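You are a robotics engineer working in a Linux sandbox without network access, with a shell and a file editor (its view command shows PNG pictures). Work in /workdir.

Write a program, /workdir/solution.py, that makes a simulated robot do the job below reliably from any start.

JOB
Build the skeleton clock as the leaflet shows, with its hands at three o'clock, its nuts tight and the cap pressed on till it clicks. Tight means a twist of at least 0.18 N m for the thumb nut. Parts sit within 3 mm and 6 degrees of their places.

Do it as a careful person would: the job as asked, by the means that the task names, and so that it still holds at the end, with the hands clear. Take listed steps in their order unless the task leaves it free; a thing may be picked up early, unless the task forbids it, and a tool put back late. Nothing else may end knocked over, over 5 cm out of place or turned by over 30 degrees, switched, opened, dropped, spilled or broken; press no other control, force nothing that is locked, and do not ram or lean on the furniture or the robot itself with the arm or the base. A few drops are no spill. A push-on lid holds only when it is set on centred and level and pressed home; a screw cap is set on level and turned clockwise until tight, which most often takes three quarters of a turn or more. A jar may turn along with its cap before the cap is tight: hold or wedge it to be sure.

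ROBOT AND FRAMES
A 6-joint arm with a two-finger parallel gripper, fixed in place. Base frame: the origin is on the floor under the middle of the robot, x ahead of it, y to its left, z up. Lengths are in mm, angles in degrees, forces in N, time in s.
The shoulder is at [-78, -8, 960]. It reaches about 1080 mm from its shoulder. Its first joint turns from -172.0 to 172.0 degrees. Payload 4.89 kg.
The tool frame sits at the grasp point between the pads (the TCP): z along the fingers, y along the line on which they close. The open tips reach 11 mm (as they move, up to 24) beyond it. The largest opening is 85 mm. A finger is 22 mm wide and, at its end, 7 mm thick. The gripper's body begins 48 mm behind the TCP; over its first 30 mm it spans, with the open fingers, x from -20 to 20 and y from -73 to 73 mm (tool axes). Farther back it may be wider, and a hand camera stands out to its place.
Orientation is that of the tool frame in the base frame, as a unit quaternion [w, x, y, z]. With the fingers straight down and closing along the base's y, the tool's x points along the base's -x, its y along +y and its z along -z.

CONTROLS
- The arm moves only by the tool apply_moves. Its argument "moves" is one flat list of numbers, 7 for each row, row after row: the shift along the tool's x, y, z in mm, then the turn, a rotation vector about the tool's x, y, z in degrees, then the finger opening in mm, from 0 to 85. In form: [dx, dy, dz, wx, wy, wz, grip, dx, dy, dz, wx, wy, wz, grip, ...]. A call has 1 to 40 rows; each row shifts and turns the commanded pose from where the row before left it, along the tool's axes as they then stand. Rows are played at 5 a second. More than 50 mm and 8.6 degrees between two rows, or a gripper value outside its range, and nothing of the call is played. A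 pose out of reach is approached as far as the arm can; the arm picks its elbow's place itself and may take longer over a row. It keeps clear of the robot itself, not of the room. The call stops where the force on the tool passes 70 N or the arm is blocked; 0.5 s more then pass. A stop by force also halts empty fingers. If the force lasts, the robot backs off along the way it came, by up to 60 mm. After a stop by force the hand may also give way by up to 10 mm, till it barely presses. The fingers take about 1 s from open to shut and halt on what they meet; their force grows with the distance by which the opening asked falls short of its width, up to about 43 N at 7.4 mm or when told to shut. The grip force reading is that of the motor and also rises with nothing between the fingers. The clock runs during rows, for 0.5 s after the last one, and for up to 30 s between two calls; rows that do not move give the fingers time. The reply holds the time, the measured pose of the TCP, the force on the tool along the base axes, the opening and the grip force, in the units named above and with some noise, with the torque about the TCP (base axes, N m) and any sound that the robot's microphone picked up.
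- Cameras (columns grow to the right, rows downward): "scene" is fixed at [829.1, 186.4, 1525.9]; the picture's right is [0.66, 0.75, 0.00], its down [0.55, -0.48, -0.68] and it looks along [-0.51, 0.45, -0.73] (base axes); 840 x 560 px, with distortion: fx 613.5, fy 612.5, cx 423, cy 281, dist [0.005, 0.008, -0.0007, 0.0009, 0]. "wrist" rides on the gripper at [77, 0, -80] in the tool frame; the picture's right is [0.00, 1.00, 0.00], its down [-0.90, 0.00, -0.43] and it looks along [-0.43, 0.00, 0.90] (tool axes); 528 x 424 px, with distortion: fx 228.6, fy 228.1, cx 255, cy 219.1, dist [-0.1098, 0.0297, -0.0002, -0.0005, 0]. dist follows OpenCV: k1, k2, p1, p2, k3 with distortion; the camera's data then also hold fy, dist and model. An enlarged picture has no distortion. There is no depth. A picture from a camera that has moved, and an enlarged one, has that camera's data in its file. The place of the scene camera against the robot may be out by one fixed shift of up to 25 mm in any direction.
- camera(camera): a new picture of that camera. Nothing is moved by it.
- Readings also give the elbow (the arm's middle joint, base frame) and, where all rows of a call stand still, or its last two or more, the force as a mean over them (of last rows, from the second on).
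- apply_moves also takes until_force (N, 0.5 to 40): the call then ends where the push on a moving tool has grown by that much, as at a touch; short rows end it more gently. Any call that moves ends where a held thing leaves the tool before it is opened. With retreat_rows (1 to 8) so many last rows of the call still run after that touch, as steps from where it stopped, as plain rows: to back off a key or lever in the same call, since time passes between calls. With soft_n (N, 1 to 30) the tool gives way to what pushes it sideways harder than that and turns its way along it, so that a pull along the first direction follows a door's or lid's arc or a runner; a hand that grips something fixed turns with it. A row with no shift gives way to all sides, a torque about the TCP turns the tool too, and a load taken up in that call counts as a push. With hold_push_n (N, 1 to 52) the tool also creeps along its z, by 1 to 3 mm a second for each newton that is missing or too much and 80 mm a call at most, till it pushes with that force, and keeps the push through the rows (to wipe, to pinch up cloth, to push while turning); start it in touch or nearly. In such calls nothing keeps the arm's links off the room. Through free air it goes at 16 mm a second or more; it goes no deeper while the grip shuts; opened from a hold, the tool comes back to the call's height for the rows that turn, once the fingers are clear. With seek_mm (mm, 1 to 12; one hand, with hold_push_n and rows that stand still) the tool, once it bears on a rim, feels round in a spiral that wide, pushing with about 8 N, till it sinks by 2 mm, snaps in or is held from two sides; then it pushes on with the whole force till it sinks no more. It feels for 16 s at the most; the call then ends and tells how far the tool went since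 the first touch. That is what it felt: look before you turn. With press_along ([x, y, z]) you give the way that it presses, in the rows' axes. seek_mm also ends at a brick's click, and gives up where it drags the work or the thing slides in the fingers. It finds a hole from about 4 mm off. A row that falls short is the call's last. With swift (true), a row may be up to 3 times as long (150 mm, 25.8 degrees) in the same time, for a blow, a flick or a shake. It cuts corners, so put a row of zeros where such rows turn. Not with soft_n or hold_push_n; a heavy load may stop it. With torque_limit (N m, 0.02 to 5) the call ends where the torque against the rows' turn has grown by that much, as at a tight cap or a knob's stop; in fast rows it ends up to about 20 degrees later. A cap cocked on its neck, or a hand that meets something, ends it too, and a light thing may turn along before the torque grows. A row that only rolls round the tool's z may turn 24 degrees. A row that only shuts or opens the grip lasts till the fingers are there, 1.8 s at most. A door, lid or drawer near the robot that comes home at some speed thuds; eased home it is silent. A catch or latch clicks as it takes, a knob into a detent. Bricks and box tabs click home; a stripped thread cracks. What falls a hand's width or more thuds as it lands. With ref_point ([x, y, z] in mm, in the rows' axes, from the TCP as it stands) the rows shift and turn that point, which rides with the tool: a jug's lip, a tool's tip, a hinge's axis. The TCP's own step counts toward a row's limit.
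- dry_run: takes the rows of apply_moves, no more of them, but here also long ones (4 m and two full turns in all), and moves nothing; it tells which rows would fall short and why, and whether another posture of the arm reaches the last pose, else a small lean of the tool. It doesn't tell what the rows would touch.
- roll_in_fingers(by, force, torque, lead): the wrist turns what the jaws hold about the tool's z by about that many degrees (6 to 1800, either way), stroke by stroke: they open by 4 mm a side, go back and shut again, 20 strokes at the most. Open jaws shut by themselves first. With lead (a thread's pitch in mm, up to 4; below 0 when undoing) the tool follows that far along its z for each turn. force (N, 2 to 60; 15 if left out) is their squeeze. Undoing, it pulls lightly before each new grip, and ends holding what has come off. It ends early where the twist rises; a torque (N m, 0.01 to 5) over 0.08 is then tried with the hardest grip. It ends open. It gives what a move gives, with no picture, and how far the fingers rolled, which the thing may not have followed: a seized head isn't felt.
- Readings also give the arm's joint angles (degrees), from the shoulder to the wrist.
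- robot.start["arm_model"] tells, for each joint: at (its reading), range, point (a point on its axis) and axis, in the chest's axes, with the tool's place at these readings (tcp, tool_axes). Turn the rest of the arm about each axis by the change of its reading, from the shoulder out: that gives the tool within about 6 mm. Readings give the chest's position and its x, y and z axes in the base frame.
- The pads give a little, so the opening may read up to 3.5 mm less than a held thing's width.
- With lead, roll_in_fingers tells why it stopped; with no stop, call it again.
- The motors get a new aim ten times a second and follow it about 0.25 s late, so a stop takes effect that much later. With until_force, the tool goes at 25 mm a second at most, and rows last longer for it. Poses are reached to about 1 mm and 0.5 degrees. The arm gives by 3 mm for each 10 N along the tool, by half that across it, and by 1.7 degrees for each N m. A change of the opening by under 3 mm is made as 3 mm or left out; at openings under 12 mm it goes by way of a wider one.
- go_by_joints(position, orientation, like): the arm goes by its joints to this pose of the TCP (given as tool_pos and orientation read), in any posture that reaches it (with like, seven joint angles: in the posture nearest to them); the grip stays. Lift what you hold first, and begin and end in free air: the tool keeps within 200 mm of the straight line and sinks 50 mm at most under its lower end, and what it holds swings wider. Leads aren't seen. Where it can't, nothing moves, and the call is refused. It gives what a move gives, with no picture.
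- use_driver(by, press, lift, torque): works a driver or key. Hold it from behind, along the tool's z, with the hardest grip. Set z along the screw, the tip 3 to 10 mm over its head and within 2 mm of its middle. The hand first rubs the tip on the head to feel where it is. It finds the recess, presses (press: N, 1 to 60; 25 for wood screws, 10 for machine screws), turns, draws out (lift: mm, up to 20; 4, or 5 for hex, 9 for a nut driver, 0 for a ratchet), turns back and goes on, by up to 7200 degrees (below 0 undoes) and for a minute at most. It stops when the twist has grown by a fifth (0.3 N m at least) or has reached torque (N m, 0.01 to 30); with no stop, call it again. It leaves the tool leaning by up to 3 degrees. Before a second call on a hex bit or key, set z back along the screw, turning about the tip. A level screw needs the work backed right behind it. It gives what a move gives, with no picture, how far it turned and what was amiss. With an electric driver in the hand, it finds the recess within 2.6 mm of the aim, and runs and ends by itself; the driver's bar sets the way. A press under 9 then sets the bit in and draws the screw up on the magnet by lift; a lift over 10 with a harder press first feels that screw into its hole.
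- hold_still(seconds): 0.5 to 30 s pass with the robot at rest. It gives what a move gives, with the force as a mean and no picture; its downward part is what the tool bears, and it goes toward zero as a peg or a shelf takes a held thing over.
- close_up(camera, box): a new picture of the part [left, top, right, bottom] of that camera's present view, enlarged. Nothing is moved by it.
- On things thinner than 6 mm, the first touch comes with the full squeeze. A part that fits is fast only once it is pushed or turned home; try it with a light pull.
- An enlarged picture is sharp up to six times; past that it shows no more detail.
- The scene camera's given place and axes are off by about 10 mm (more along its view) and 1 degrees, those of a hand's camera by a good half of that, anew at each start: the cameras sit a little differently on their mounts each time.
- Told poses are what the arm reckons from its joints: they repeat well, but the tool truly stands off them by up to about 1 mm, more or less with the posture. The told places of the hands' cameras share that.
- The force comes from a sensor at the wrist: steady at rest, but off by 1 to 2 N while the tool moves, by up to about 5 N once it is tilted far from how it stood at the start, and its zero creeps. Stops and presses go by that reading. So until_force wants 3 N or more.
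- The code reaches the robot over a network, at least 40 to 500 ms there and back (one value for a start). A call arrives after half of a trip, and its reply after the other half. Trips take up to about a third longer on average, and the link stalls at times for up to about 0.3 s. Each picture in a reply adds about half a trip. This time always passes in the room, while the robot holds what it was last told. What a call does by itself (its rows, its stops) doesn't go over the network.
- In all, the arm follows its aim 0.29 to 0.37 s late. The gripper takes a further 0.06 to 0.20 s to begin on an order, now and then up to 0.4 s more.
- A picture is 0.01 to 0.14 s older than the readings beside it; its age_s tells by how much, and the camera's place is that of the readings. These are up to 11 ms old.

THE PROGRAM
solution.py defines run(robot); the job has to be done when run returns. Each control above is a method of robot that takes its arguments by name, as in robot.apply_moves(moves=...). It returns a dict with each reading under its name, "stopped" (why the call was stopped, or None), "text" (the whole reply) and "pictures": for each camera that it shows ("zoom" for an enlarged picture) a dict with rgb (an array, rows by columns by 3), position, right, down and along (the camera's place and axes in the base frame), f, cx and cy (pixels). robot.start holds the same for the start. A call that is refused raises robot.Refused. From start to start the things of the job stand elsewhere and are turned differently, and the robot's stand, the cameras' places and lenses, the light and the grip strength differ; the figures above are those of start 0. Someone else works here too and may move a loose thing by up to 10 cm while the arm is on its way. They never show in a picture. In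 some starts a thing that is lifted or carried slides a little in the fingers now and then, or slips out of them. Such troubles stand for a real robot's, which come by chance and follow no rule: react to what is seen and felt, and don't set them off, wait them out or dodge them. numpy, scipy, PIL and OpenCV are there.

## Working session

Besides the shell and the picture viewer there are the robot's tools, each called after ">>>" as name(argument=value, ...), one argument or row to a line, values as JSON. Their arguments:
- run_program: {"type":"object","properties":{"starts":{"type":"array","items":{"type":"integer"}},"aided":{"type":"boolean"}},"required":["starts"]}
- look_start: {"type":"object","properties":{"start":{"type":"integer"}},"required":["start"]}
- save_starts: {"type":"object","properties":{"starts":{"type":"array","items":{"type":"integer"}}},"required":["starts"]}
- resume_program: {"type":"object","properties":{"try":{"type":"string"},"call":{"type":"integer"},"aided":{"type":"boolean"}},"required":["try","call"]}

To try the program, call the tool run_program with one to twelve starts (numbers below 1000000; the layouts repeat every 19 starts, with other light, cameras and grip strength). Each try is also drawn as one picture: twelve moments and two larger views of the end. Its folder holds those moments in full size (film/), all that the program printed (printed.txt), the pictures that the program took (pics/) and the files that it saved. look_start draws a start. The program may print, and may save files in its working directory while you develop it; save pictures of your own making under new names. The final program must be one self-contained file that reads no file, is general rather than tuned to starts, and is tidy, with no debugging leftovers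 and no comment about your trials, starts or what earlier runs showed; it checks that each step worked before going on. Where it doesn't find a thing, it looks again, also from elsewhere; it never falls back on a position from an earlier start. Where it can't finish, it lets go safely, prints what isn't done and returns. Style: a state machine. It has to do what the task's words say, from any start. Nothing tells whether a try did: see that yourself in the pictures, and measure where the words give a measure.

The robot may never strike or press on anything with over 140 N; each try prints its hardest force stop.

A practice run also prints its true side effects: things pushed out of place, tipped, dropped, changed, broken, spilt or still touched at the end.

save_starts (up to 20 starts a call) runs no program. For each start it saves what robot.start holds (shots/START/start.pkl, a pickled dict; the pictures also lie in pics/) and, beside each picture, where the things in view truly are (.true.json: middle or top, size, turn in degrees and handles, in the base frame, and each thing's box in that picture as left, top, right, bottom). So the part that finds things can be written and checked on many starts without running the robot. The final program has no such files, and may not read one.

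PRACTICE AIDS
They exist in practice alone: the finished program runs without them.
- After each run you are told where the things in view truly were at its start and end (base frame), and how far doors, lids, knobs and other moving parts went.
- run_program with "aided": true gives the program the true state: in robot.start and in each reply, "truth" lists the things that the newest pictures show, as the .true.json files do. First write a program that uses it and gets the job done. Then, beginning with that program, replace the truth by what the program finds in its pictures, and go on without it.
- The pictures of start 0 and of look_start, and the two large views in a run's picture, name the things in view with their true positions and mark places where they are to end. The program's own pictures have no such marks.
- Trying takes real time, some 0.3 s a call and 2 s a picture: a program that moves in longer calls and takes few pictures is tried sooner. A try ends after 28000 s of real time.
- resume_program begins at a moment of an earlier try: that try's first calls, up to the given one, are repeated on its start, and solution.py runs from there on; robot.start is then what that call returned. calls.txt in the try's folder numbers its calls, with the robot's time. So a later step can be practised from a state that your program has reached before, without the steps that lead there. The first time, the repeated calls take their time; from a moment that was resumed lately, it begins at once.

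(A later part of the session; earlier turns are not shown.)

```bash
cd /workdir; cat src/c_hand* src/d_vision*
```

```text
# --------------------------------------------------------------------------- arm and gripper

SHOULDER = np.array([60.0, 0.0, 960.0])            # on the axis of the first joint
WRIST_BEHIND, WRIST_ASIDE, WRIST_OFFSET, WRIST_RADIUS = 242.1, 134.1, 100.0, 62.0
MAX_STRETCH, MAX_ROLL = 811.0, 169.0
CAMERA = pose([[0, -0.9036, -0.4284], [1, 0, 0], [0, -0.4284, 0.9036]], (77, 0, -80))
DOWN = turn(y=180)                                 # fingers down, camera towards -x
WIDE_OPEN, SHUT = 85.0, 0.0

PALM = np.vstack([grid((-20, 20), (-40, 40), [-48]), grid((-40, 40), (-42, 42), [-75])])
HOUSINGS = [grid((-42, 42), (-42, 42), (-75, -130)), grid((58, 98), (-20, 20), (-100, -60)),
            grid((-67, -40), (-19, 19), (-100, -58))]


def finger_reach(opening):
    """How far the finger tips stand beyond the TCP."""
    return math.sqrt(57 ** 2 - ((opening - 12) / 2) ** 2) - 32.5


def finger_blocks(opening):
    """Convex blocks (corner points, tool frame) that enclose the fingers and their links."""
    tip, pad = finger_reach(opening), opening / 2
    blocks = [np.vstack([grid((-11, 11), (pad, pad + 7), [tip]),
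                         grid((-11, 11), (pad, pad + 7), [tip - 38])]),
              np.vstack([grid((-8, 8), (pad + 7, pad + 12), [tip - 12]),
                         grid((-14, 14), (pad + 4, pad + 20), [tip - 36]),
                         grid((-14, 14), (pad + 4, pad + 34), [tip - 52])]),
              np.vstack([grid((-20, 20), (pad + 1, pad + 20), [tip - 40]),
                         grid((-20, 20), (pad + 1, pad + 36), [tip - 58]),
                         grid((-20, 20), (20, 73), [-80])])]
    return blocks + [block * [1, -1, 1] for block in blocks]


def skin(block, pitch):
    """Points on and just under the surface of a convex block."""
    points = grid(*(span(low, high, pitch) for low, high in zip(block.min(0), block.max(0))))
    faces = ConvexHull(block).equations
    outside = (points @ faces[:, :3].T + faces[:, 3]).max(1)
    return np.vstack([block, points[(outside < 0.01) & (outside > -0.7 * pitch)]])


@cache
def finger_points(opening):
    return np.vstack([skin(block, 4) for block in finger_blocks(opening)])


BODY_POINTS = np.vstack([skin(block, 7) for block in [PALM, *HOUSINGS]])


def wrist_of(tool):
    """The two ends of the wrist's last link, and where the forearm meets it."""
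    axis = tool[:3, 2]
    outer = tool[:3, 3] - WRIST_BEHIND * axis
    x, y, _ = outer - SHOULDER
    swing = math.atan2(y, x) - math.asin(min(1, WRIST_ASIDE / math.hypot(x, y)))
    side = np.array([-math.sin(swing), math.cos(swing), 0])
    inner = outer - WRIST_OFFSET * unit(np.cross(axis, side))
    return outer, inner, inner - WRIST_ASIDE * side


def posture(tool):
    """How far the arm is stretched, and the roll of its last joint, with the tool there."""
    outer, inner, forearm = wrist_of(tool)
    back, own = inner - outer, tool[:3, 0]
    roll = math.atan2(own @ np.cross(tool[:3, 2], back), own @ back)
    return norm(forearm - SHOULDER), math.degrees(roll)


def bearing(point):
    return heading(point - SHOULDER)


def distance_out(point):
    return norm((point - SHOULDER)[:2])


def strain(tool):
    """How awkward a tool pose is; infinite if the arm cannot take it. It is least with the
    camera on the robot's side, where it stays clear of the leaflet behind the work."""
    stretch, roll = posture(tool)
    overhang = distance_out(wrist_of(tool)[0]) - distance_out(tool[:3, 3])
    if stretch > MAX_STRETCH or abs(roll) > MAX_ROLL or overhang > 150:
        return math.inf
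    return (roll / 100) ** 4 + (max(0, stretch - 788) / 12) ** 2 + max(0, overhang - 20) / 25


def facing_out(point):
    """Axes at the point with x leading straight away from the robot."""
    return pose(rotation((0, 0, bearing(point))), point)

# --------------------------------------------------------------------------- seeing

SEARCH_SCALE = 1.25     # pixels a millimetre at which parts are searched for and rated
EDGE_FLOOR = 4.0        # gradients much weaker than this count as grain
LEAST_SCORE = 0.35      # a part is not believed in below this agreement


class View:
    """An undistorted picture and the true pose of the camera that took it."""

    def __init__(self, rgb, focal, centre, camera, clear):
        self.rgb, self.focal, self.centre, self.camera = rgb, focal, centre, camera
        self.clear = clear                      # where the gripper is not in the way
        self.reductions = {}

    def project(self, points):
        local = carry(inverse(self.camera), points)
        return self.focal * local[..., :2] / np.maximum(local[..., 2:], 1) + self.centre

    def rays(self, pixels):
        flat = (np.asarray(pixels, float) - self.centre) / self.focal
        return unit(np.concatenate([flat, np.ones_like(flat[..., :1])], -1) @ self.camera[:3, :3].T)

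    def on_plane(self, pixels, point, normal=UP):
        rays, eye = self.rays(pixels), self.camera[:3, 3]
        return eye + rays * ((point - eye) @ normal / (rays @ normal))[..., None]

    def scale_at(self, point):
        return self.focal / max(carry(inverse(self.camera), point)[2], 30)

    def reduced(self, point, scale=SEARCH_SCALE):
        """This view at no more than about `scale` pixels a millimetre near the point."""
        level = round(3 * math.log2(self.scale_at(point) / scale))
        if level <= 0:
            return self
        if level not in self.reductions:
            k = 2 ** (-level / 3)
            rgb, clear = (cv2.resize(image, None, fx=k, fy=k, interpolation=cv2.INTER_AREA)
                          for image in (self.rgb, self.clear))
            self.reductions[level] = View(rgb, self.focal * k, (self.centre + 0.5) * k - 0.5,
                                          self.camera, clear)
        return self.reductions[level]

    def shows(self, points):
        return sample(self.clear, self.project(points)) > 0.9

    def colours(self, points):
        return sample(self.rgb, self.project(points))[self.shows(points)]

    @cached_property
    def tensor(self):
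        """Gradient structure: its strength and the two parts of its doubled angle."""
        image = cv2.GaussianBlur(16 * np.sqrt(self.rgb), (0, 0), 0.7)
        gx = cv2.Scharr(image, cv2.CV_32F, 1, 0, scale=1 / 32)
        gy = cv2.Scharr(image, cv2.CV_32F, 0, 1, scale=1 / 32)
        return np.dstack([(gx * gx + gy * gy).sum(2), (gx * gx - gy * gy).sum(2),
                          2 * (gx * gy).sum(2)])

    @cached_property
    def directions(self):
        """Doubled edge angles, near unit length on any clear edge, and the `clear` mask."""
        strength = self.tensor[..., :1]
        floor = EDGE_FLOOR ** 2 + 0.25 * cv2.dilate(strength, np.ones((5, 5)))[..., None]
        return np.dstack([self.tensor[..., 1:] / (strength + floor) * 1.25, self.clear])


def sample(image, pixels):
    """Bilinear values of the image at pixels (..., 2); zero outside."""
    pixels = np.asarray(pixels, np.float32)
    flat = pixels.reshape(-1, 2)
    padded = np.zeros((len(flat) // 1024 + 1, 1024, 2), np.float32)
    padded.reshape(-1, 2)[:len(flat)] = flat
    values = cv2.remap(image, padded, None, cv2.INTER_LINEAR)
    return values.reshape(-1, *image.shape[2:])[:len(flat)].reshape(
        *pixels.shape[:-1], *image.shape[2:])


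def trace(model, edges, poses, view):
    """Pixels, unit normals and visibility of a model's edge samples for a stack of poses."""
    local = (inverse(view.camera) @ poses).astype(np.float32)
    rows = np.ascontiguousarray(edges.T, np.float32)
    axes, origin = local[:, :3, :3], local[:, :3, 3:]
    x, y, depth = np.moveaxis(axes @ rows[POINT] + origin, 1, 0)
    tx, ty, tz = np.moveaxis(axes @ rows[TANGENT], 1, 0)
    depth = np.maximum(depth, 1)
    x, y = x / depth, y / depth
    nx, ny = ty - y * tz, x * tz - tx
    size = np.sqrt(nx * nx + ny * ny) + 1e-6
    sx, sy, sz = np.moveaxis(-axes.transpose(0, 2, 1) @ origin - rows[POINT], 1, 0)
    (px, py, pz), (fx, fy, fz), (least, most) = rows[POINT], rows[NORMAL], rows[SHOWS]
    facing = (sx * fx + sy * fy + sz * fz) / np.sqrt(sx * sx + sy * sy + sz * sz)
    visible = (facing > least) & (facing < most)
    radius, top = model.hub
    if radius:
        way = np.clip(-(px * sx + py * sy) / (sx * sx + sy * sy + 1e-3), 0,
                      np.maximum(top - pz, 0) / np.maximum(sz, 1))
        visible &= (way <= 0) | ((px + way * sx) ** 2 + (py + way * sy) ** 2 > (radius + 0.3) ** 2)
    pixels = [float(view.focal) * a + float(c) for a, c in zip((x, y), view.centre)]
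    return np.stack(pixels, -1), np.stack([nx / size, ny / size], -1), visible


def agreement(model, edges, poses, view):
    """For each pose, how well the picture's edges follow the model's: 0 by chance, 1 at best.

    Samples out of view are left out, but a pose needs a fair share of them in view."""
    pixels, normals, visible = trace(model, edges, poses.reshape(-1, 4, 4), view)
    seen = sample(view.directions, pixels)
    nx, ny = normals[..., 0], normals[..., 1]
    match = seen[..., 0] * (nx * nx - ny * ny) + seen[..., 1] * 2 * nx * ny
    used = visible & (seen[..., 2] > 0.9)
    weight = np.maximum(0.75 * used.sum(1) + 0.25 * visible.sum(1), 0.5 * visible.sum(1) + 1)
    return (match * used).sum(1) / weight


def nearest_edges(view, pixels, normals, reach):
    """The strongest edge within `reach` pixels along each normal, and whether it is a fit one."""
    steps = np.arange(-reach - 1, reach + 2.0)
    seen = sample(view.tensor, pixels[:, None] + steps[:, None] * normals[:, None])
    nx, ny = normals[:, :1], normals[:, 1:]
    across = (seen[..., 0] + seen[..., 1] * (nx * nx - ny * ny) + seen[..., 2] * 2 * nx * ny) / 2
    size = np.sqrt(np.maximum(across, 0))
    left, middle, right = size[:, :-2], size[:, 1:-1], size[:, 2:]
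    fit = ((middle >= left) & (middle >= right) & (middle > 0.6 * EDGE_FLOOR)
           & (across[:, 1:-1] > 0.7 * seen[:, 1:-1, 0]))
    best = (fit * np.sqrt(middle) * np.exp(-(steps[1:-1] / reach) ** 2)).argmax(1)
    pick = np.arange(len(pixels)), best
    bend = np.minimum(left[pick] - 2 * middle[pick] + right[pick], -1e-3)
    offset = steps[1:-1][best] + np.clip(0.5 * (left[pick] - right[pick]) / bend, -0.5, 0.5)
    return pixels + offset[:, None] * normals, fit[pick] & (sample(view.clear, pixels) > 0.9)


def refine(model, start, views, slack, fine=True):
    """Fits a pose to the edges in the views. `slack` is how far the pose is expected to be off
    along and about its own axes (six figures, mm and degrees, about the top of the bore)."""
    stages = [(SEARCH_SCALE, COARSE, 3), (SEARCH_SCALE, COARSE, 2), (SEARCH_SCALE, COARSE, 2)]
    if fine:
        stages += [(2.5, FINE, 2), (5, FINE, 2), (10, FINE, 2), (10, FINE, 2)]
    origin, step = start @ shift(*model.top), np.zeros(6)

    def placed(change):
        return nudged(origin, change) @ shift(*-model.top)

    for scale, flags, reach in stages:
        edges, pairs = model.edges_with(flags), []
        for view in views:
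            view = view.reduced(origin[:3, 3], scale)
            pixels, normals, visible = (a[0] for a in trace(model, edges, placed(step)[None], view))
            found, fit = nearest_edges(view, pixels, normals, reach)
            fit &= visible
            pairs.append((view, edges[fit, POINT], found[fit], normals[fit]))

        def misses(change):
            frame = placed(change)
            return np.concatenate([((view.project(carry(frame, points)) - found) * normals).sum(1)
                                   for view, points, found, normals in pairs])

        now = misses(step)
        slopes = np.stack([(misses(step + 0.01 * e) - now) / 0.01 for e in np.eye(6)], 1)
        stiffness, change = np.diag(1 / np.square(slack)), np.zeros(6)
        for softness in (reach, reach / 2, reach / 3, reach / 4):
            weights = 1 / (1 + ((now + slopes @ change) / softness) ** 2)
            change = -np.linalg.solve(slopes.T @ (weights[:, None] * slopes) + stiffness,
                                      slopes.T @ (weights * now) + stiffness @ step)
        step = step + change
    return placed(step)


def rate(model, frame, views):
    """Mean agreement of a pose with the views."""
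    edges, point = model.edges_with(COARSE), carry(frame, model.top)
    return float(np.mean([agreement(model, edges, frame[None], view.reduced(point))[0]
                          for view in views]))


def spot_response(image, scale, inner, outer):
    """How much brighter a disc is than the ring round it (radii in mm)."""
    half = math.ceil(outer * scale)
    distance = np.hypot(*np.mgrid[-half:half + 1, -half:half + 1]) / scale
    core, ring = distance <= inner, (distance > (inner + outer) / 2) & (distance <= outer)
    return cv2.filter2D(image, -1, (core / core.sum() - ring / ring.sum()).astype(np.float32))


def spots(view, kind, scale):
    """Pixels that may be a bore, a hand's hub, the cap or a screw, the clearest first."""
    light = np.log(view.rgb + 12)
    grey, yellow = light.mean(2), light[..., 1] - light[..., 2]
    image, inner, outer, least = {"bore": (-grey, 2.4, 6, 0.12), "hub": (-grey, 6.5, 13, 0.12),
                                  "brass": (yellow, 6, 14, 0.12),
                                  "screw": (grey, 2.6, 6.5, 0.2)}[kind]
    response = spot_response(image, scale, inner, outer) * (view.clear > 0.9)
    window = np.ones((2 * math.ceil(1.5 * inner * scale) + 1,) * 2)
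    rows, columns = np.nonzero((response >= cv2.dilate(response, window)) & (response > least))
    order = np.argsort(-response[rows, columns])
    return np.stack([columns, rows], 1)[order].astype(float)


def colour_fits(model, frame, views):
    """Whether the part's face has its colour. Pictures are balanced so that the table is grey."""
    seen = np.vstack([view.colours(carry(frame, model.face)) for view in views])
    if len(seen) < 3:
        return False
    unclipped = seen[seen.max(1) < 235]
    glare = len(unclipped) < 0.25 * len(seen)
    red, green, blue = np.median(seen if glare else unclipped, axis=0) + 4
    yellowness = (green - blue) / max(red - blue, 1)
    return {"copper": red > 1.3 * blue and (yellowness < 0.56 or glare),
            "brass": (blue < 0.6 * green and yellowness > 0.5) or (glare and blue < red),
            "steel": red < 1.2 * green and blue > 0.72 * green,
            "white": red < 1.2 * green and blue > 0.7 * green and green > 110,
            "blued": blue > 1.03 * red,
            "black": red < 1.25 * green and green < 140}[model.colour]


def leanings(limit, pitch):
    """Turns that tip the z axis by up to `limit` in all directions, and their angles."""
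    vectors = np.vstack([around(a, count=max(1, round(6.3 * a / pitch)))
                         for a in np.arange(0, limit + 1, pitch)])
    return np.array([turn(*v) for v in vectors]), np.linalg.norm(vectors, axis=1)


def showing(model, frame, views):
    """Those of the views that show a good part of the model, and not edge on."""
    points = carry(frame, model.edges[::4, POINT])
    return [view for view in views if view.shows(points).mean() > 0.5
            and angle_between(view.camera[:3, 3] - frame[:3, 3], frame[:3, 2]) < 62]


def best(items, count):
    return sorted(items, key=lambda item: -item[0])[:count]


def hypotheses(model, view, views, level, heights, max_tilt, within=np.inf, keep=3):
    """The likeliest poses of a part that grow from spots in `view`, as judged by all `views`.

    The part's foot is taken to lie at one of `heights` along the z of pose `level`, to lean by
    up to `max_tilt` from it and to be no farther than `within` from its origin."""
    origin, normal = level[:3, 3], level[:3, 2]
    middle = view.on_plane(np.array(view.rgb.shape[1::-1]) / 2, origin, normal)
    focus = middle if within > 150 else carry(level, model.top)
    view = view.reduced(focus)
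    edges, rounds = model.edges_with(COARSE), model.edges_with(COARSE | ROUND)
    few, rounds = edges[::len(edges) // 90 + 1], rounds[::len(rounds) // 70 + 1]
    leans, angles = leanings(max_tilt, 8)
    centred = all(norm(anchor[:2]) == 0 for _, anchor in model.anchors)
    spins = np.array([turn(z=a) for a in
                      span(0, model.symmetry if centred else 360, 90 / model.radius)[:-1]])
    some = slice(len(heights) // 4, None, max(1, len(heights) // 2))

    seated = []
    for kind, anchor in model.anchors:
        pixels = spots(view, kind, view.scale_at(focus))
        places = np.stack([view.on_plane(pixels, carry(level, (0, 0, anchor[2] + h)), normal)
                           for h in heights], 1)
        near = np.linalg.norm(places - origin, axis=2).min(1) < within + norm(anchor)
        for choices in places[near][:50]:
            seats = np.array([pose(level[:3, :3], place) for place in choices])
            score, likely, back = 0, seats[some], inverse(shift(*anchor))
            if centred:
                leaned = (likely[:, None] @ leans).reshape(-1, 4, 4)
                scores = agreement(model, rounds, leaned @ back, view)
                score, likely = scores.max(), np.vstack([likely, leaned[np.argsort(-scores)[:6]]])
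            seated.append((score, likely, seats, back))

    spun = []
    for _, likely, seats, back in best(seated, 16 if centred else len(seated)):
        scores = agreement(model, few, likely[:, None] @ spins @ back, view)
        seat, spin = divmod(scores.argmax(), len(spins))
        guess = likely[seat] @ spins[spin] @ back
        if colour_fits(model, guess, [view]):
            spun.append((scores.max(), guess, seats[:, None] @ leans @ spins[spin] @ back))

    found = []
    for _, guess, poses in best(spun, keep + 1):
        judges = [v.reduced(guess[:3, 3]) for v in showing(model, guess, views)] or [view]
        scores = np.mean([agreement(model, few, poses, v) for v in judges], 0)
        scores -= 0.002 * np.tile(angles, len(heights))
        found.append((scores.max(), poses.reshape(-1, 4, 4)[scores.argmax()]))
    return [frame for _, frame in best(found, keep)]


@dataclass(eq=False)
class Sighting:
    model: Model
    pose: np.ndarray
    score: float = 1.0

    @property
    def top(self):
        return carry(self.pose, self.model.top)

    @property
    def middle(self):
        return carry(self.pose, self.model.top / 2)

    def covers(self, point):
        """Whether the point lies in or under this part."""
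        tops = carry(self.pose, self.model.tops)
        above = np.linalg.norm(tops[:, :2] - point[:2], axis=1) < 4
        return bool((tops[above, 2] > point[2] - 2.5).any())


def sight(model, start, views, slack=(3, 3, 4, 5, 5, 5), fine=True):
    """Fits a part from a first guess; the score is 0 if its colour is wrong."""
    views = showing(model, start, views)
    if not views:
        return Sighting(model, start, 0.0)
    frame = refine(model, start, views, slack, fine)
    if model is DIAL:
        marks = [np.vstack([view.colours(carry(frame, around(1.5) + DIAL_MARK * [1, side, 1]))
                            for view in views]) for side in (1, -1)]
        redness = [(m[:, 0] - m[:, 1]).mean() if len(m) else 40 for m in marks]
        frame = frame if redness[0] >= redness[1] else frame @ turn(z=180)
    return Sighting(model, frame, rate(model, frame, views) * colour_fits(model, frame, views))


def candidates(model, views, level, heights, within=np.inf, fine=False):
    """Sightings of one kind of part in a set of views, the best first."""
    found = [sight(model, guess, views, fine=fine) for view in views
             for guess in hypotheses(model, view, views, level, heights, model.max_tilt, within)]
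    return sorted(found, key=lambda sighting: -sighting.score)



def distinct(sightings, known):
    """The sure sightings that take up no room of a known thing or of a better sighting."""
    kept = []
    for sighting in sorted(sightings, key=lambda sighting: -sighting.score):
        if sighting.score > LEAST_SCORE and not any(
                other.covers(sighting.middle) or norm((other.top - sighting.top)[:2]) < 12
                for other in known + kept):
            kept.append(sighting)
    return kept


def screw_pixel(view, point, reach):
    """Where a screw head within `reach` of the point shows in the view, or None."""
    pitch, rim = 0.2, 23
    axis = np.arange(-rim - round(reach / pitch), rim + round(reach / pitch) + 1) * pitch
    if not view.shows(point + around(reach + 4, count=8)).all():
        return None
    patch = sample(view.rgb.min(2), view.project(point + grid(axis, axis, [0])))
    distance = np.hypot(*np.mgrid[-rim:rim + 1, -rim:rim + 1]) * pitch
    head = (distance > 1.5) & (distance < 2.7)
    dark = (distance < 1.1) | ((distance > 3.4) & (distance < 4.4))
    kernel = (head / head.sum() - dark / dark.sum()).astype(np.float32)
    response = cv2.filter2D(patch.reshape(len(axis), -1), -1, kernel)[rim:-rim, rim:-rim]
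    peak = np.array(np.unravel_index(response.argmax(), response.shape))
    if response.max() < 20 or peak.min() == 0 or peak.max() == len(response) - 1:
        return None
    lines = response[peak[0] - 1:peak[0] + 2, peak[1]], response[peak[0], peak[1] - 1:peak[1] + 2]
    finer = [0.5 * (a - c) / min(a - 2 * b + c, -1e-6) for a, b, c in lines]
    return view.project(point + [*(axis[peak + rim] + np.array(finer) * pitch), 0])


def screws_seen(view, frame, reach):
    """(screw, pixel) for each screw that shows near where the board's pose puts it."""
    found = [(screw, screw_pixel(view, carry(frame, screw), reach)) for screw in SCREWS]
    return [(screw, pixel) for screw, pixel in found if pixel is not None]


def looks_bare(points, views):
    """For each point, the share of the views showing it in which it has the table's grey."""
    shown, bare = np.zeros(len(points)), np.zeros(len(points))
    for view in views:
        view = view.reduced(points.mean(0), 0.7)
        light, shows = np.log(sample(view.rgb, view.project(points)) + 8), view.shows(points)
        shown += shows
        bare += shows & (np.ptp(light, axis=1) < 0.13)
    return bare / np.maximum(shown, 1)
```

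```bash
cd /workdir; cat src/e_robot* src/f_plan*
```

```text
# --------------------------------------------------------------------------- driving the robot

class Trouble(Exception):
    """Something went otherwise than planned, and the step has to be taken up again."""


class Dropped(Trouble):
    pass


@dataclass
class Load:
    """A part in the fingers and its pose in the tool frame."""
    model: Model
    pose: np.ndarray

    def tool_for(self, part_pose):
        return part_pose @ inverse(self.pose)


class Arm:
    """Plays poses as rows and keeps track of the commanded pose and of the readings."""

    def __init__(self, robot):
        self.robot, self.load = robot, None
        self.read(robot.start)
        self.aim, self.grip = self.tool, WIDE_OPEN

    def read(self, reply):
        w, x, y, z = reply["orientation"]
        self.tool = pose(Rotation.from_quat([x, y, z, w]).as_matrix(), reply["tool_pos"])
        self.opening, self.text = reply["grip_width"], reply["text"]
        self.force, self.torque = np.array(reply["contact_force"]), np.array(reply["ft_torque"])

    @property
    def part(self):
        """Where the held part is."""
        return self.tool @ self.load.pose

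    def play(self, poses, grip=None, rest=0, **guards):
        """Moves through the poses, then stands for `rest` rows. Returns why it stopped, if so."""
        self.grip = self.grip if grip is None else grip
        poses = list(poses)
        poses += [poses[-1] if poses else self.aim] * rest
        for first in range(0, len(poses), 40):
            rows, aims = [], [self.aim]
            for target in poses[first:first + 40]:
                way = inverse(aims[-1]) @ target
                row = np.r_[way[:3, 3].round(1), rotation_vector(way).round(2)]
                rows += [*map(float, row), float(self.grip)]
                aims.append(nudged(aims[-1], row))
            reply = self.robot.apply_moves(moves=rows, **guards)
            self.read(reply)
            self.aim = self.stopped_at(aims) if reply["stopped"] else aims[-1]
            if self.load and self.opening < self.load.model.width - 5:
                name, self.load = self.load.model.name, None
                raise Dropped(f"the {name} slipped out of the fingers")
            if reply["stopped"]:
                return reply["stopped"]
        return None

    def stopped_at(self, aims):
        """The commanded pose after a stop: on the rows' line, as far along as the tool got."""
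        line = [step for a, b in zip(aims, aims[1:]) for step in [a, *between(a, b, 0.3, 0.5)]]
        gaps = [norm((step - self.tool)[:3] * [60, 60, 60, 1]) for step in line]
        return line[int(np.argmin(gaps))] if min(gaps) < 4 else self.tool

    def go(self, goal, stride=45.0, **options):
        return self.play(between(self.aim, goal, stride), **options)

    def travel(self, poses, grip=None):
        """Moves through free air, where nothing should stop it."""
        starts = [self.aim, *poses[:-1]]
        stop = self.play([step for a, b in zip(starts, poses) for step in between(a, b)], grip)
        if stop or norm((self.tool - self.aim)[:3, 3]) > 5:
            self.aim = self.tool
            raise Trouble(f"the arm did not get where it was sent ({stop})")

    def settle(self, goal):
        """Goes to a pose in free air and works off the play of the joints."""
        self.travel([goal])
        for _ in range(2):
            miss = inverse(self.tool) @ goal
            if norm(miss[:3, 3]) < 0.35 and norm(rotation_vector(miss)) < 0.3:
                break
            self.travel([self.aim @ miss])

    def lower(self, depth, force=8):
        """Goes gently down by `depth`. Returns whether it met something on the way."""
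        return bool(self.go(raised(self.aim, -depth), stride=2, until_force=force))

    def set_grip(self, opening):
        self.play([], opening, rest=1)

    def let_go(self, opening):
        self.load = None
        self.set_grip(opening)

    def twist_about(self, point):
        """The torque on the tool about the vertical through the point, in N m."""
        lever = (self.tool[:3, 3] - point) / 1000
        return float((self.torque + np.cross(lever, self.force))[2])


@dataclass
class Shot:
    """A picture of the wrist camera, with the pose and state of the tool that took it."""
    picture: dict
    tool: np.ndarray
    blocks: list                    # what stands in the way, in the tool frame


class Eye:
    """The wrist camera, with its place on the gripper and its colour cast as calibrated."""

    def __init__(self, robot, arm):
        self.robot, self.arm = robot, arm
        self.lens = robot.start["pictures"]["wrist"]
        self.size = np.array(self.lens["rgb"].shape[1::-1])
        self.told = arm.tool[:3, :3].T @ self.axes(self.lens)
        self.mount, self.gain = pose(self.told, CAMERA[:3, 3]), np.ones(3)

    @staticmethod
    def axes(picture):
        axes = np.stack([picture["right"], picture["down"], picture["along"]], axis=1)
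        return Rotation.from_matrix(axes).as_matrix()

    def box_round(self, points):
        """The part of the full picture that holds the points, in the picture's proportions."""
        local = carry(inverse(self.arm.tool @ self.mount), points)
        flat = np.clip(local[:, :2] / np.maximum(local[:, 2:], 20), -1.4, 1.4)
        squared, (k1, k2) = (flat ** 2).sum(1, keepdims=True), self.lens["dist"][:2]
        pixels = self.lens["f"] * flat * (1 + k1 * squared + k2 * squared ** 2)
        pixels = np.clip(pixels + [self.lens["cx"], self.lens["cy"]], 0, self.size)
        size = self.size * np.clip((np.ptp(pixels, axis=0) / self.size).max(), 1 / 6, 1)
        corner = np.clip((pixels.min(0) + pixels.max(0) - size) / 2, 0, self.size - size)
        return [*corner, *(corner + size)]

    def shoot(self, box, past_load=True):
        reply = self.robot.close_up(camera="wrist", box=[round(float(side)) for side in box])
        picture, arm = reply["pictures"]["zoom"], self.arm
        blocks = [PALM, *finger_blocks(arm.opening)]
        if arm.load and past_load:
            blocks.append(carry(arm.load.pose, arm.load.model.body * [1.05, 1.05, 1]))
        return Shot(picture, pose(self.axes(picture) @ self.told.T, arm.tool[:3, 3]), blocks)

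    def view_of(self, shot):
        picture = shot.picture
        view = View((picture["rgb"] * self.gain).astype(np.float32), picture["f"],
                    np.array([picture["cx"], picture["cy"]]), shot.tool @ self.mount,
                    np.ones(picture["rgb"].shape[:2], np.float32))
        for block in shot.blocks:
            corners = np.clip(view.project(carry(shot.tool, block)), -3e4, 3e4)
            cv2.fillConvexPoly(view.clear, cv2.convexHull(corners.astype(np.int32)), 0)
        return view

    def look(self, points, past_load=True):
        return self.view_of(self.shoot(self.box_round(points), past_load))

    def look_at(self, model, frame, margin, past_load=True):
        ring = around(margin, count=8)
        points = (carry(frame, model.body[::7])[:, None] + ring).reshape(-1, 3)
        return self.look(points, past_load)

    def balance(self, shots, points):
        """Sets the colour gains so that the table, which most of the points lie on, is grey."""
        self.gain = np.ones(3)
        colours = np.vstack([self.view_of(shot).colours(points) for shot in shots]) + 1
        casts = np.log(colours / colours[:, 1:2])
        cast = np.median(casts, axis=0)
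        for count in (len(casts) // 2, len(casts) // 3):
            cast = np.median(casts[np.argsort(abs(casts - cast).max(1))[:count]], axis=0)
        self.gain = np.exp(-cast)


def viewpoint(point, distance, spin=0, aside=0, back=0):
    """A tool pose from which the camera sees the point ahead of the fingers. It looks from
    `aside` degrees to one side, and from as much farther back as the arm's reach demands."""
    for lean in range(back, 60, 5):
        tool = (facing_out(point) @ turn(y=-lean) @ turn(x=aside) @ turn(z=spin) @ DOWN
                @ turn(y=12) @ shift(z=-distance) @ turn(y=-12) @ shift(*-CAMERA[:3, 3]))
        if posture(raised(tool, 20))[0] < MAX_STRETCH - 13:
            return tool
    raise Trouble("no place to look from is within reach")


def fit_board(guess, seen, calibrate=False):
    """The level board pose that best explains its screws; `seen` holds (view, screw, pixel).

    With `calibrate` its height and a correction to the camera's mount are fitted too.
    Returns the pose, the correction and how far off each screw then is."""
    def unpack(values):
        x, y, spin, z, *correction = np.r_[values, np.zeros(10 - len(values))]
        return guess @ shift(x, y, z) @ turn(z=spin), nudged(np.eye(4), correction)

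    def misses(values):
        frame, correction = unpack(values)
        out = []
        for view, screw, pixel in seen:
            local = carry(inverse(view.camera @ correction) @ frame, screw)
            out.append(local[:2] - (pixel - view.centre) / view.focal * local[2])
        return np.concatenate(out)

    fit = least_squares(misses, np.zeros(10 if calibrate else 3), loss="soft_l1", f_scale=0.3)
    return *unpack(fit.x), np.linalg.norm(fit.fun.reshape(-1, 2), axis=1)


# --------------------------------------------------------------------------- planning

CLUTTER_HEIGHT = 14     # of the peg board and the dial's rest, which are not searched for
LOOSE_HEIGHT = 45       # a loose part stays under this, wherever it is put


class Relief:
    """The height of the known things over each square millimetre of the table."""

    def __init__(self, table, things):
        points = np.vstack([carry(thing.pose, thing.model.tops) for thing in things])
        self.table, self.corner = table, points[:, :2].min(0) - 40
        cells = np.rint(points[:, :2] - self.corner).astype(int)
        self.map = np.full(cells.max(0) + 41, table, np.float32)
        np.maximum.at(self.map, tuple(cells.T), points[:, 2])
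        self.widened = {}

    def height(self, points, margin):
        """The greatest height within `margin` of each point."""
        if margin not in self.widened:
            brush = cv2.getStructuringElement(cv2.MORPH_ELLIPSE, (2 * margin + 1,) * 2)
            self.widened[margin] = cv2.dilate(self.map, brush)
        cells = np.rint(points[:, :2] - self.corner).astype(int)
        return self.widened[margin][tuple(np.clip(cells, 0, np.array(self.map.shape) - 1).T)]

    def room(self, points, margin, floor=0):
        """How far the points could sink; all over the table something `floor` high may stand."""
        return float((points[:, 2] - np.maximum(self.height(points, margin),
                                                self.table + floor)).min())

    def crowding(self, tool, opening):
        """How hemmed in the hand is at this pose; infinite if it would touch something."""
        fingers, body = carry(tool, finger_points(round(opening))), bulk(tool)
        if self.room(fingers, 2) < -0.5 or self.room(body, 5, CLUTTER_HEIGHT) < 2:
            return math.inf
        return (sum(self.room(fingers, margin) < -0.5 for margin in (4, 7, 11))
                + sum(self.room(body, 11, CLUTTER_HEIGHT) < room for room in (6, 12, 20)))

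    def lift_needed(self, tool, opening, load):
        """How far the pose has to be raised to travel safely there."""
        points = [carry(tool, finger_points(round(opening))[::3]), bulk(tool)[::3]]
        if load:
            points.append(carry(tool @ load.pose, load.model.body))
        return max(0.0, 10 - self.room(np.vstack(points), 24, LOOSE_HEIGHT))


def bulk(tool):
    """Points of the gripper's body, its camera and the underside of the wrist."""
    under = np.vstack([around(WRIST_RADIUS, -20, 16), around(40, -WRIST_RADIUS, 16)])
    return np.vstack([carry(tool, BODY_POINTS), *(joint + under for joint in wrist_of(tool))])


def within_reach(tool):
    """The pose, drawn towards or pushed away from the robot as far as the arm needs."""
    outward = facing_out(tool[:3, 3])[:3, 0]
    tool = shift(*outward * max(0, 430 - distance_out(tool[:3, 3]))) @ tool
    while posture(tool)[0] > MAX_STRETCH + 1:
        tool = shift(*-2 * outward) @ tool
    return tool


def sweep(start, goal):
    """Poses from start to goal that turn about the vertical the way the last joint allows."""
    relative = Rotation.from_matrix(goal[:3, :3] @ start[:3, :3].T).as_quat()
    short = wrap(2 * math.degrees(math.atan2(relative[2], relative[3])))
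    rest = rotation_vector(start[:3, :3].T @ rotation((0, 0, -short)) @ goal[:3, :3])
    way = (goal - start)[:3, 3]
    for angle in (short, short - math.copysign(360, short)):
        count = math.ceil(max(norm(way) / 30, (abs(angle) + norm(rest)) / 7, 1))
        poses = [pose(rotation((0, 0, angle * t)) @ start[:3, :3] @ rotation(rest * t),
                      start[:3, 3] + way * t) for t in np.linspace(0, 1, count + 1)]
        if np.abs(np.diff([posture(within_reach(step))[1] for step in poses])).max() < 90:
            break
    return poses


def route(start, goal, relief, opening, load=None):
    """Poses that lead up from the start, over everything in between and to above the goal."""
    poses = [within_reach(step) for step in sweep(start, goal)]
    for _ in range(2):
        needed = np.array([relief.lift_needed(step, opening, load) for step in poses])
        heights = np.array([step[2, 3] for step in poses])
        safe = maximum_filter1d(np.where(needed > 0, heights + needed, 0), 3)
        steps = np.abs(np.subtract.outer(np.arange(len(poses)), np.arange(len(poses))))
        lifts = np.maximum((safe - 15 * steps).max(1) - heights, 0)
        poses = [within_reach(raised(step, lift)) for step, lift in zip(poses, lifts)]
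    return poses


def grasp_of(model, spin, pitch, roll, tip_height):
    """The tool's pose in the frame of a part that it holds across the bore.

    A pitched finger leads with one corner, which is brought near the bore so that the pad
    still covers it."""
    lean = math.radians(abs(pitch))
    beside = np.clip(1.5 / max(math.tan(lean), 1e-6), 3, 11 * math.cos(lean))
    corner = math.copysign(1, pitch)
    return (turn(z=spin) @ shift(-corner * beside, 0, tip_height)
            @ turn(y=-pitch) @ DOWN @ turn(x=roll)
            @ shift(-corner * 11, 0, -finger_reach(model.width)))


def laid_flat(model, frame, table):
    """A pose that is level and on the table within the error of sight, made exactly so."""
    if tilt_of(frame) < 3.5 and frame[2, 3] < table + 1.3:
        frame = aligned(frame, frame[:3, 2], UP, model.top)
        frame[2, 3] = table
    return frame


def open_width(model):
    return model.width + (10 if model is BELL else 13)


def approach(sighting, tool):
    """The pose from which the fingers slide down round the part."""
    model = sighting.model
    return shift(*sighting.pose[:3, 2] * (model.top[2] - model.tip_height + 10)) @ tool


def effort(tool, load, relief, opening):
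    """The cost of taking or leaving a part at this tool pose, coming straight from above."""
    cost = strain(tool)
    if cost < math.inf:
        cost += max(relief.crowding(tool, opening), relief.crowding(tool, load.model.width))
    if cost < math.inf:
        cost += strain(raised(tool, relief.lift_needed(tool, opening, load))) / 4
    return cost


def grasps(sighting, relief, views, higher=0):
    """(cost, grasp) for the ways to take the part from where it lies, the cheapest first."""
    model, options = sighting.model, []
    opening = open_width(model)
    tip_height = max(model.tip_height, relief.table + 0.2 - sighting.pose[2, 3]) + higher
    spins, rolls = range(0, 360, 12), (0,)
    if model is BRIDGE:
        spins, rolls = (0, 180), (0, -7, 7, -14, 14, -20, 20)
    pitches = [sign * pitch for pitch in (8, 14, 20, 26, 32, 38, 44, 50) for sign in (1, -1)]
    tips = grid((-11, 0, 11), np.outer((1, -1), (opening / 2, opening / 2 + 8)).ravel(),
                [finger_reach(opening)])
    for spin, pitch, roll in itertools.product(spins, [0, *pitches], rolls):
        grasp = grasp_of(model, spin, pitch, roll, tip_height)
        tool = sighting.pose @ grasp
        cost = effort(tool, Load(model, inverse(grasp)), relief, opening)
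        if cost == math.inf or relief.crowding(approach(sighting, tool), opening) == math.inf:
            continue
        cost += abs(pitch) / 5 + abs(roll) / 2
        if pitch > 20:
            cost += 14                              # the camera would see the part edge on
        if model.symmetry == 360 and grasp[1, 0] < -0.2:
            cost += 6                               # the fingers would hide the pointer
        if model.tip_height < 5 and sighting.pose[2, 3] < relief.table + 10:
            cost += 12 * np.mean(looks_bare(carry(tool, tips), views) == 0)
        options.append((cost, grasp))
    if not options and higher < 3:
        return grasps(sighting, relief, views, higher + 1.5)
    return sorted(options, key=lambda option: option[0])


@dataclass(eq=False)
class Step:
    """One part of the leaflet: the pin that takes it and where it ends on the board."""
    name: str
    model: Model
    pin: tuple
    seat: float                     # height of its foot when it is home
    rest: float = 0                 # and where it stops when it is only set on, if higher
    spins: tuple = ()               # the ways it may face; any if empty

    def pose(self, board, height, spin=0):
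        return board @ shift(*self.pin[:2], height) @ turn(z=spin)


STEPS = [Step("copper gear", COPPER_GEAR, PIN_A, 18.3),
         Step("steel gear", STEEL_GEAR, PIN_B, 18.3),
         Step("brass gear", BRASS_GEAR, ARBOR, 18.3),
         Step("bridge", BRIDGE, ARBOR, 50, spins=(0, 180)),
         Step("dial", DIAL, ARBOR, 56, spins=(0,)),
         Step("left thumb nut", NUT, LEFT_STUD, 59, rest=69.5),
         Step("right thumb nut", NUT, RIGHT_STUD, 59, rest=69.5),
         Step("bell", BELL, BELL_STUD, 30.5),
         Step("bell's thumb nut", NUT, BELL_STUD, 52, rest=59.5),
         Step("hour hand at three", HOUR_HAND, ARBOR, 70, spins=(-90,)),
         Step("minute hand at twelve", MINUTE_HAND, ARBOR, 80, spins=(0,)),
         Step("cap", CAP, ARBOR, 90, rest=93)]
THREAD_PITCH, FIRST_TURN, STROKE_OPENING = 1.25, 100, 35


def placing(step, board, load, relief):
    """(cost, spin) of the easiest way to set the held part on its pin."""
    turns = (0, FIRST_TURN / 2, FIRST_TURN) if step.model is NUT else (0,)
    options = []
    for spin in step.spins or range(0, 360, 12):
        tools = [load.tool_for(step.pose(board, step.rest or step.seat, spin - angle))
                 for angle in turns]
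        options.append((max(map(strain, tools)), spin, tools))
    cheapest = math.inf, 0
    for least, spin, tools in sorted(options, key=lambda option: option[0]):
        if least < cheapest[0]:
            cost = max(effort(tool, load, relief, open_width(step.model)) for tool in tools)
            cheapest = min(cheapest, (cost, spin))
    return cheapest


def best_grasp(options, step, board, relief):
    """The cheapest upright grasp that also lets the part be set on its pin, or None."""
    chosen, least, placings = None, math.inf, {}
    for cost, grasp in options:
        if cost < least and -0.36 < grasp[2, 0] < 0.55 and abs(grasp[2, 1]) < 0.01:
            kind = grasp.tobytes() if step.spins else round(grasp[2, 0], 2)
            if kind not in placings:
                placings[kind] = placing(step, board, Load(step.model, inverse(grasp)), relief)[0]
            if cost + placings[kind] < least:
                chosen, least = grasp, cost + placings[kind]
    return chosen


def stroke(step, board, relief):
    """How to hold a nut for turning it, and its spin at the start and the end of a stroke."""
    spins, options = range(0, 720, 10), []
    for pitch in (0, 8, 14, 20, 26, 32):
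        load = Load(NUT, inverse(grasp_of(NUT, 0, pitch, 0, NUT.tip_height)))
        free = [strain(load.tool_for(step.pose(board, step.rest + 15, spin))) < 2.2
                and relief.crowding(load.tool_for(step.pose(board, step.seat, spin)),
                                    STROKE_OPENING) < math.inf for spin in spins[:36]]
        for easy, run in itertools.groupby(spins, key=lambda spin: free[spin % 360 // 10]):
            run = list(run)
            length = run[-1] - run[0]
            if easy and length >= 40:
                options.append((min(length, 130) - 3 * pitch + length / 100, load, run[-1], run[0]))
    if not options:
        raise Trouble("there is no room to turn the nut")
    return best(options, 1)[0][1:]


def free_spot(load, near, relief, views):
    """A pose on bare table, well within reach, at which the held part can be put down."""
    pitch = 5
    axis = np.arange(-450, 451, pitch)
    cells = carry(shift(*near[:2], relief.table), grid(axis, axis, [0]))
    bare = (looks_bare(cells, views) > 0.5) & (relief.height(cells, 4) < relief.table + 0.5)
    bare = cv2.medianBlur(bare.reshape(len(axis), -1).astype(np.uint8), 3)
    bare[[0, -1]], bare[:, [0, -1]] = 0, 0
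    space = pitch * cv2.distanceTransform(bare, cv2.DIST_L2, 5)
    options = []
    for spin in range(0, 360, 20):
        foot = carry(turn(z=spin), load.model.body[::5])[:, :2] / pitch
        for index in 3 * np.argwhere(space[::3, ::3] > 30):
            cell = cells[index[0] * len(axis) + index[1]]
            gap = space[tuple(np.clip(np.rint(index + foot).astype(int), 0, len(axis) - 1).T)].min()
            if gap >= 15 and 520 < distance_out(cell) < 860:
                options.append((norm(cell - near) / 150 - min(gap, 40) / 8,
                                pose(rotation((0, 0, spin)), cell)))
    chosen, least = None, math.inf
    for cost, spot in sorted(options, key=lambda option: option[0]):
        tool = raised(load.tool_for(spot), 8)
        if cost < least and cost + strain(tool) < least:
            cost += effort(tool, load, relief, open_width(load.model))
            if cost < least:
                chosen, least = spot, cost
    if chosen is None:
        raise Trouble("there is no free place on the table")
    return chosen


def fit_in_hand(load, tool, view):
    """Where the held part is in the fingers, or None if the view does not show it there."""
    model, expected = load.model, tool @ load.pose
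    limit = 36 if model.symmetry == 72 else 14
    spins = span(-limit, limit, 80 / model.radius) if model.symmetry else [0]
    slides = grid(range(-7, 8), range(-3, 9), range(-16, 17, 4))
    pads = tool @ shift(z=finger_reach(model.width) - 4)
    poses = np.array([pads @ shift(x, 0, z) @ turn(y=pitch) for x, z, pitch in slides])
    poses = poses[:, None] @ (inverse(pads) @ expected) @ np.array([turn(z=a) for a in spins])
    edges = model.edges_with(COARSE)
    scores = agreement(model, edges[::len(edges) // 90 + 1], poses, view.reduced(expected[:3, 3]))
    scores = scores.reshape(len(slides), -1) - (abs(slides) @ [0.006, 0.006, 0.002])[:, None]
    slid = refine(model, poses.reshape(-1, 4, 4)[scores.argmax()], [view], (1, 1, 0.3, 2, 2, 3))
    unmoved = poses[np.abs(slides).sum(1).argmin()][scores.max(0).argmax()]
    unmoved = refine(model, unmoved, [view], (1, 1, 0.01, 0.3, 0.3, 3))
    scores = [rate(model, frame, [view]) for frame in (unmoved, slid)]
    same = norm((unmoved - expected)[:3, 3]) < 1.2 and scores[0] > scores[1] - 0.08
    if max(scores) < 0.25:
        return None
    return Load(model, inverse(tool) @ (unmoved if same else slid))
```

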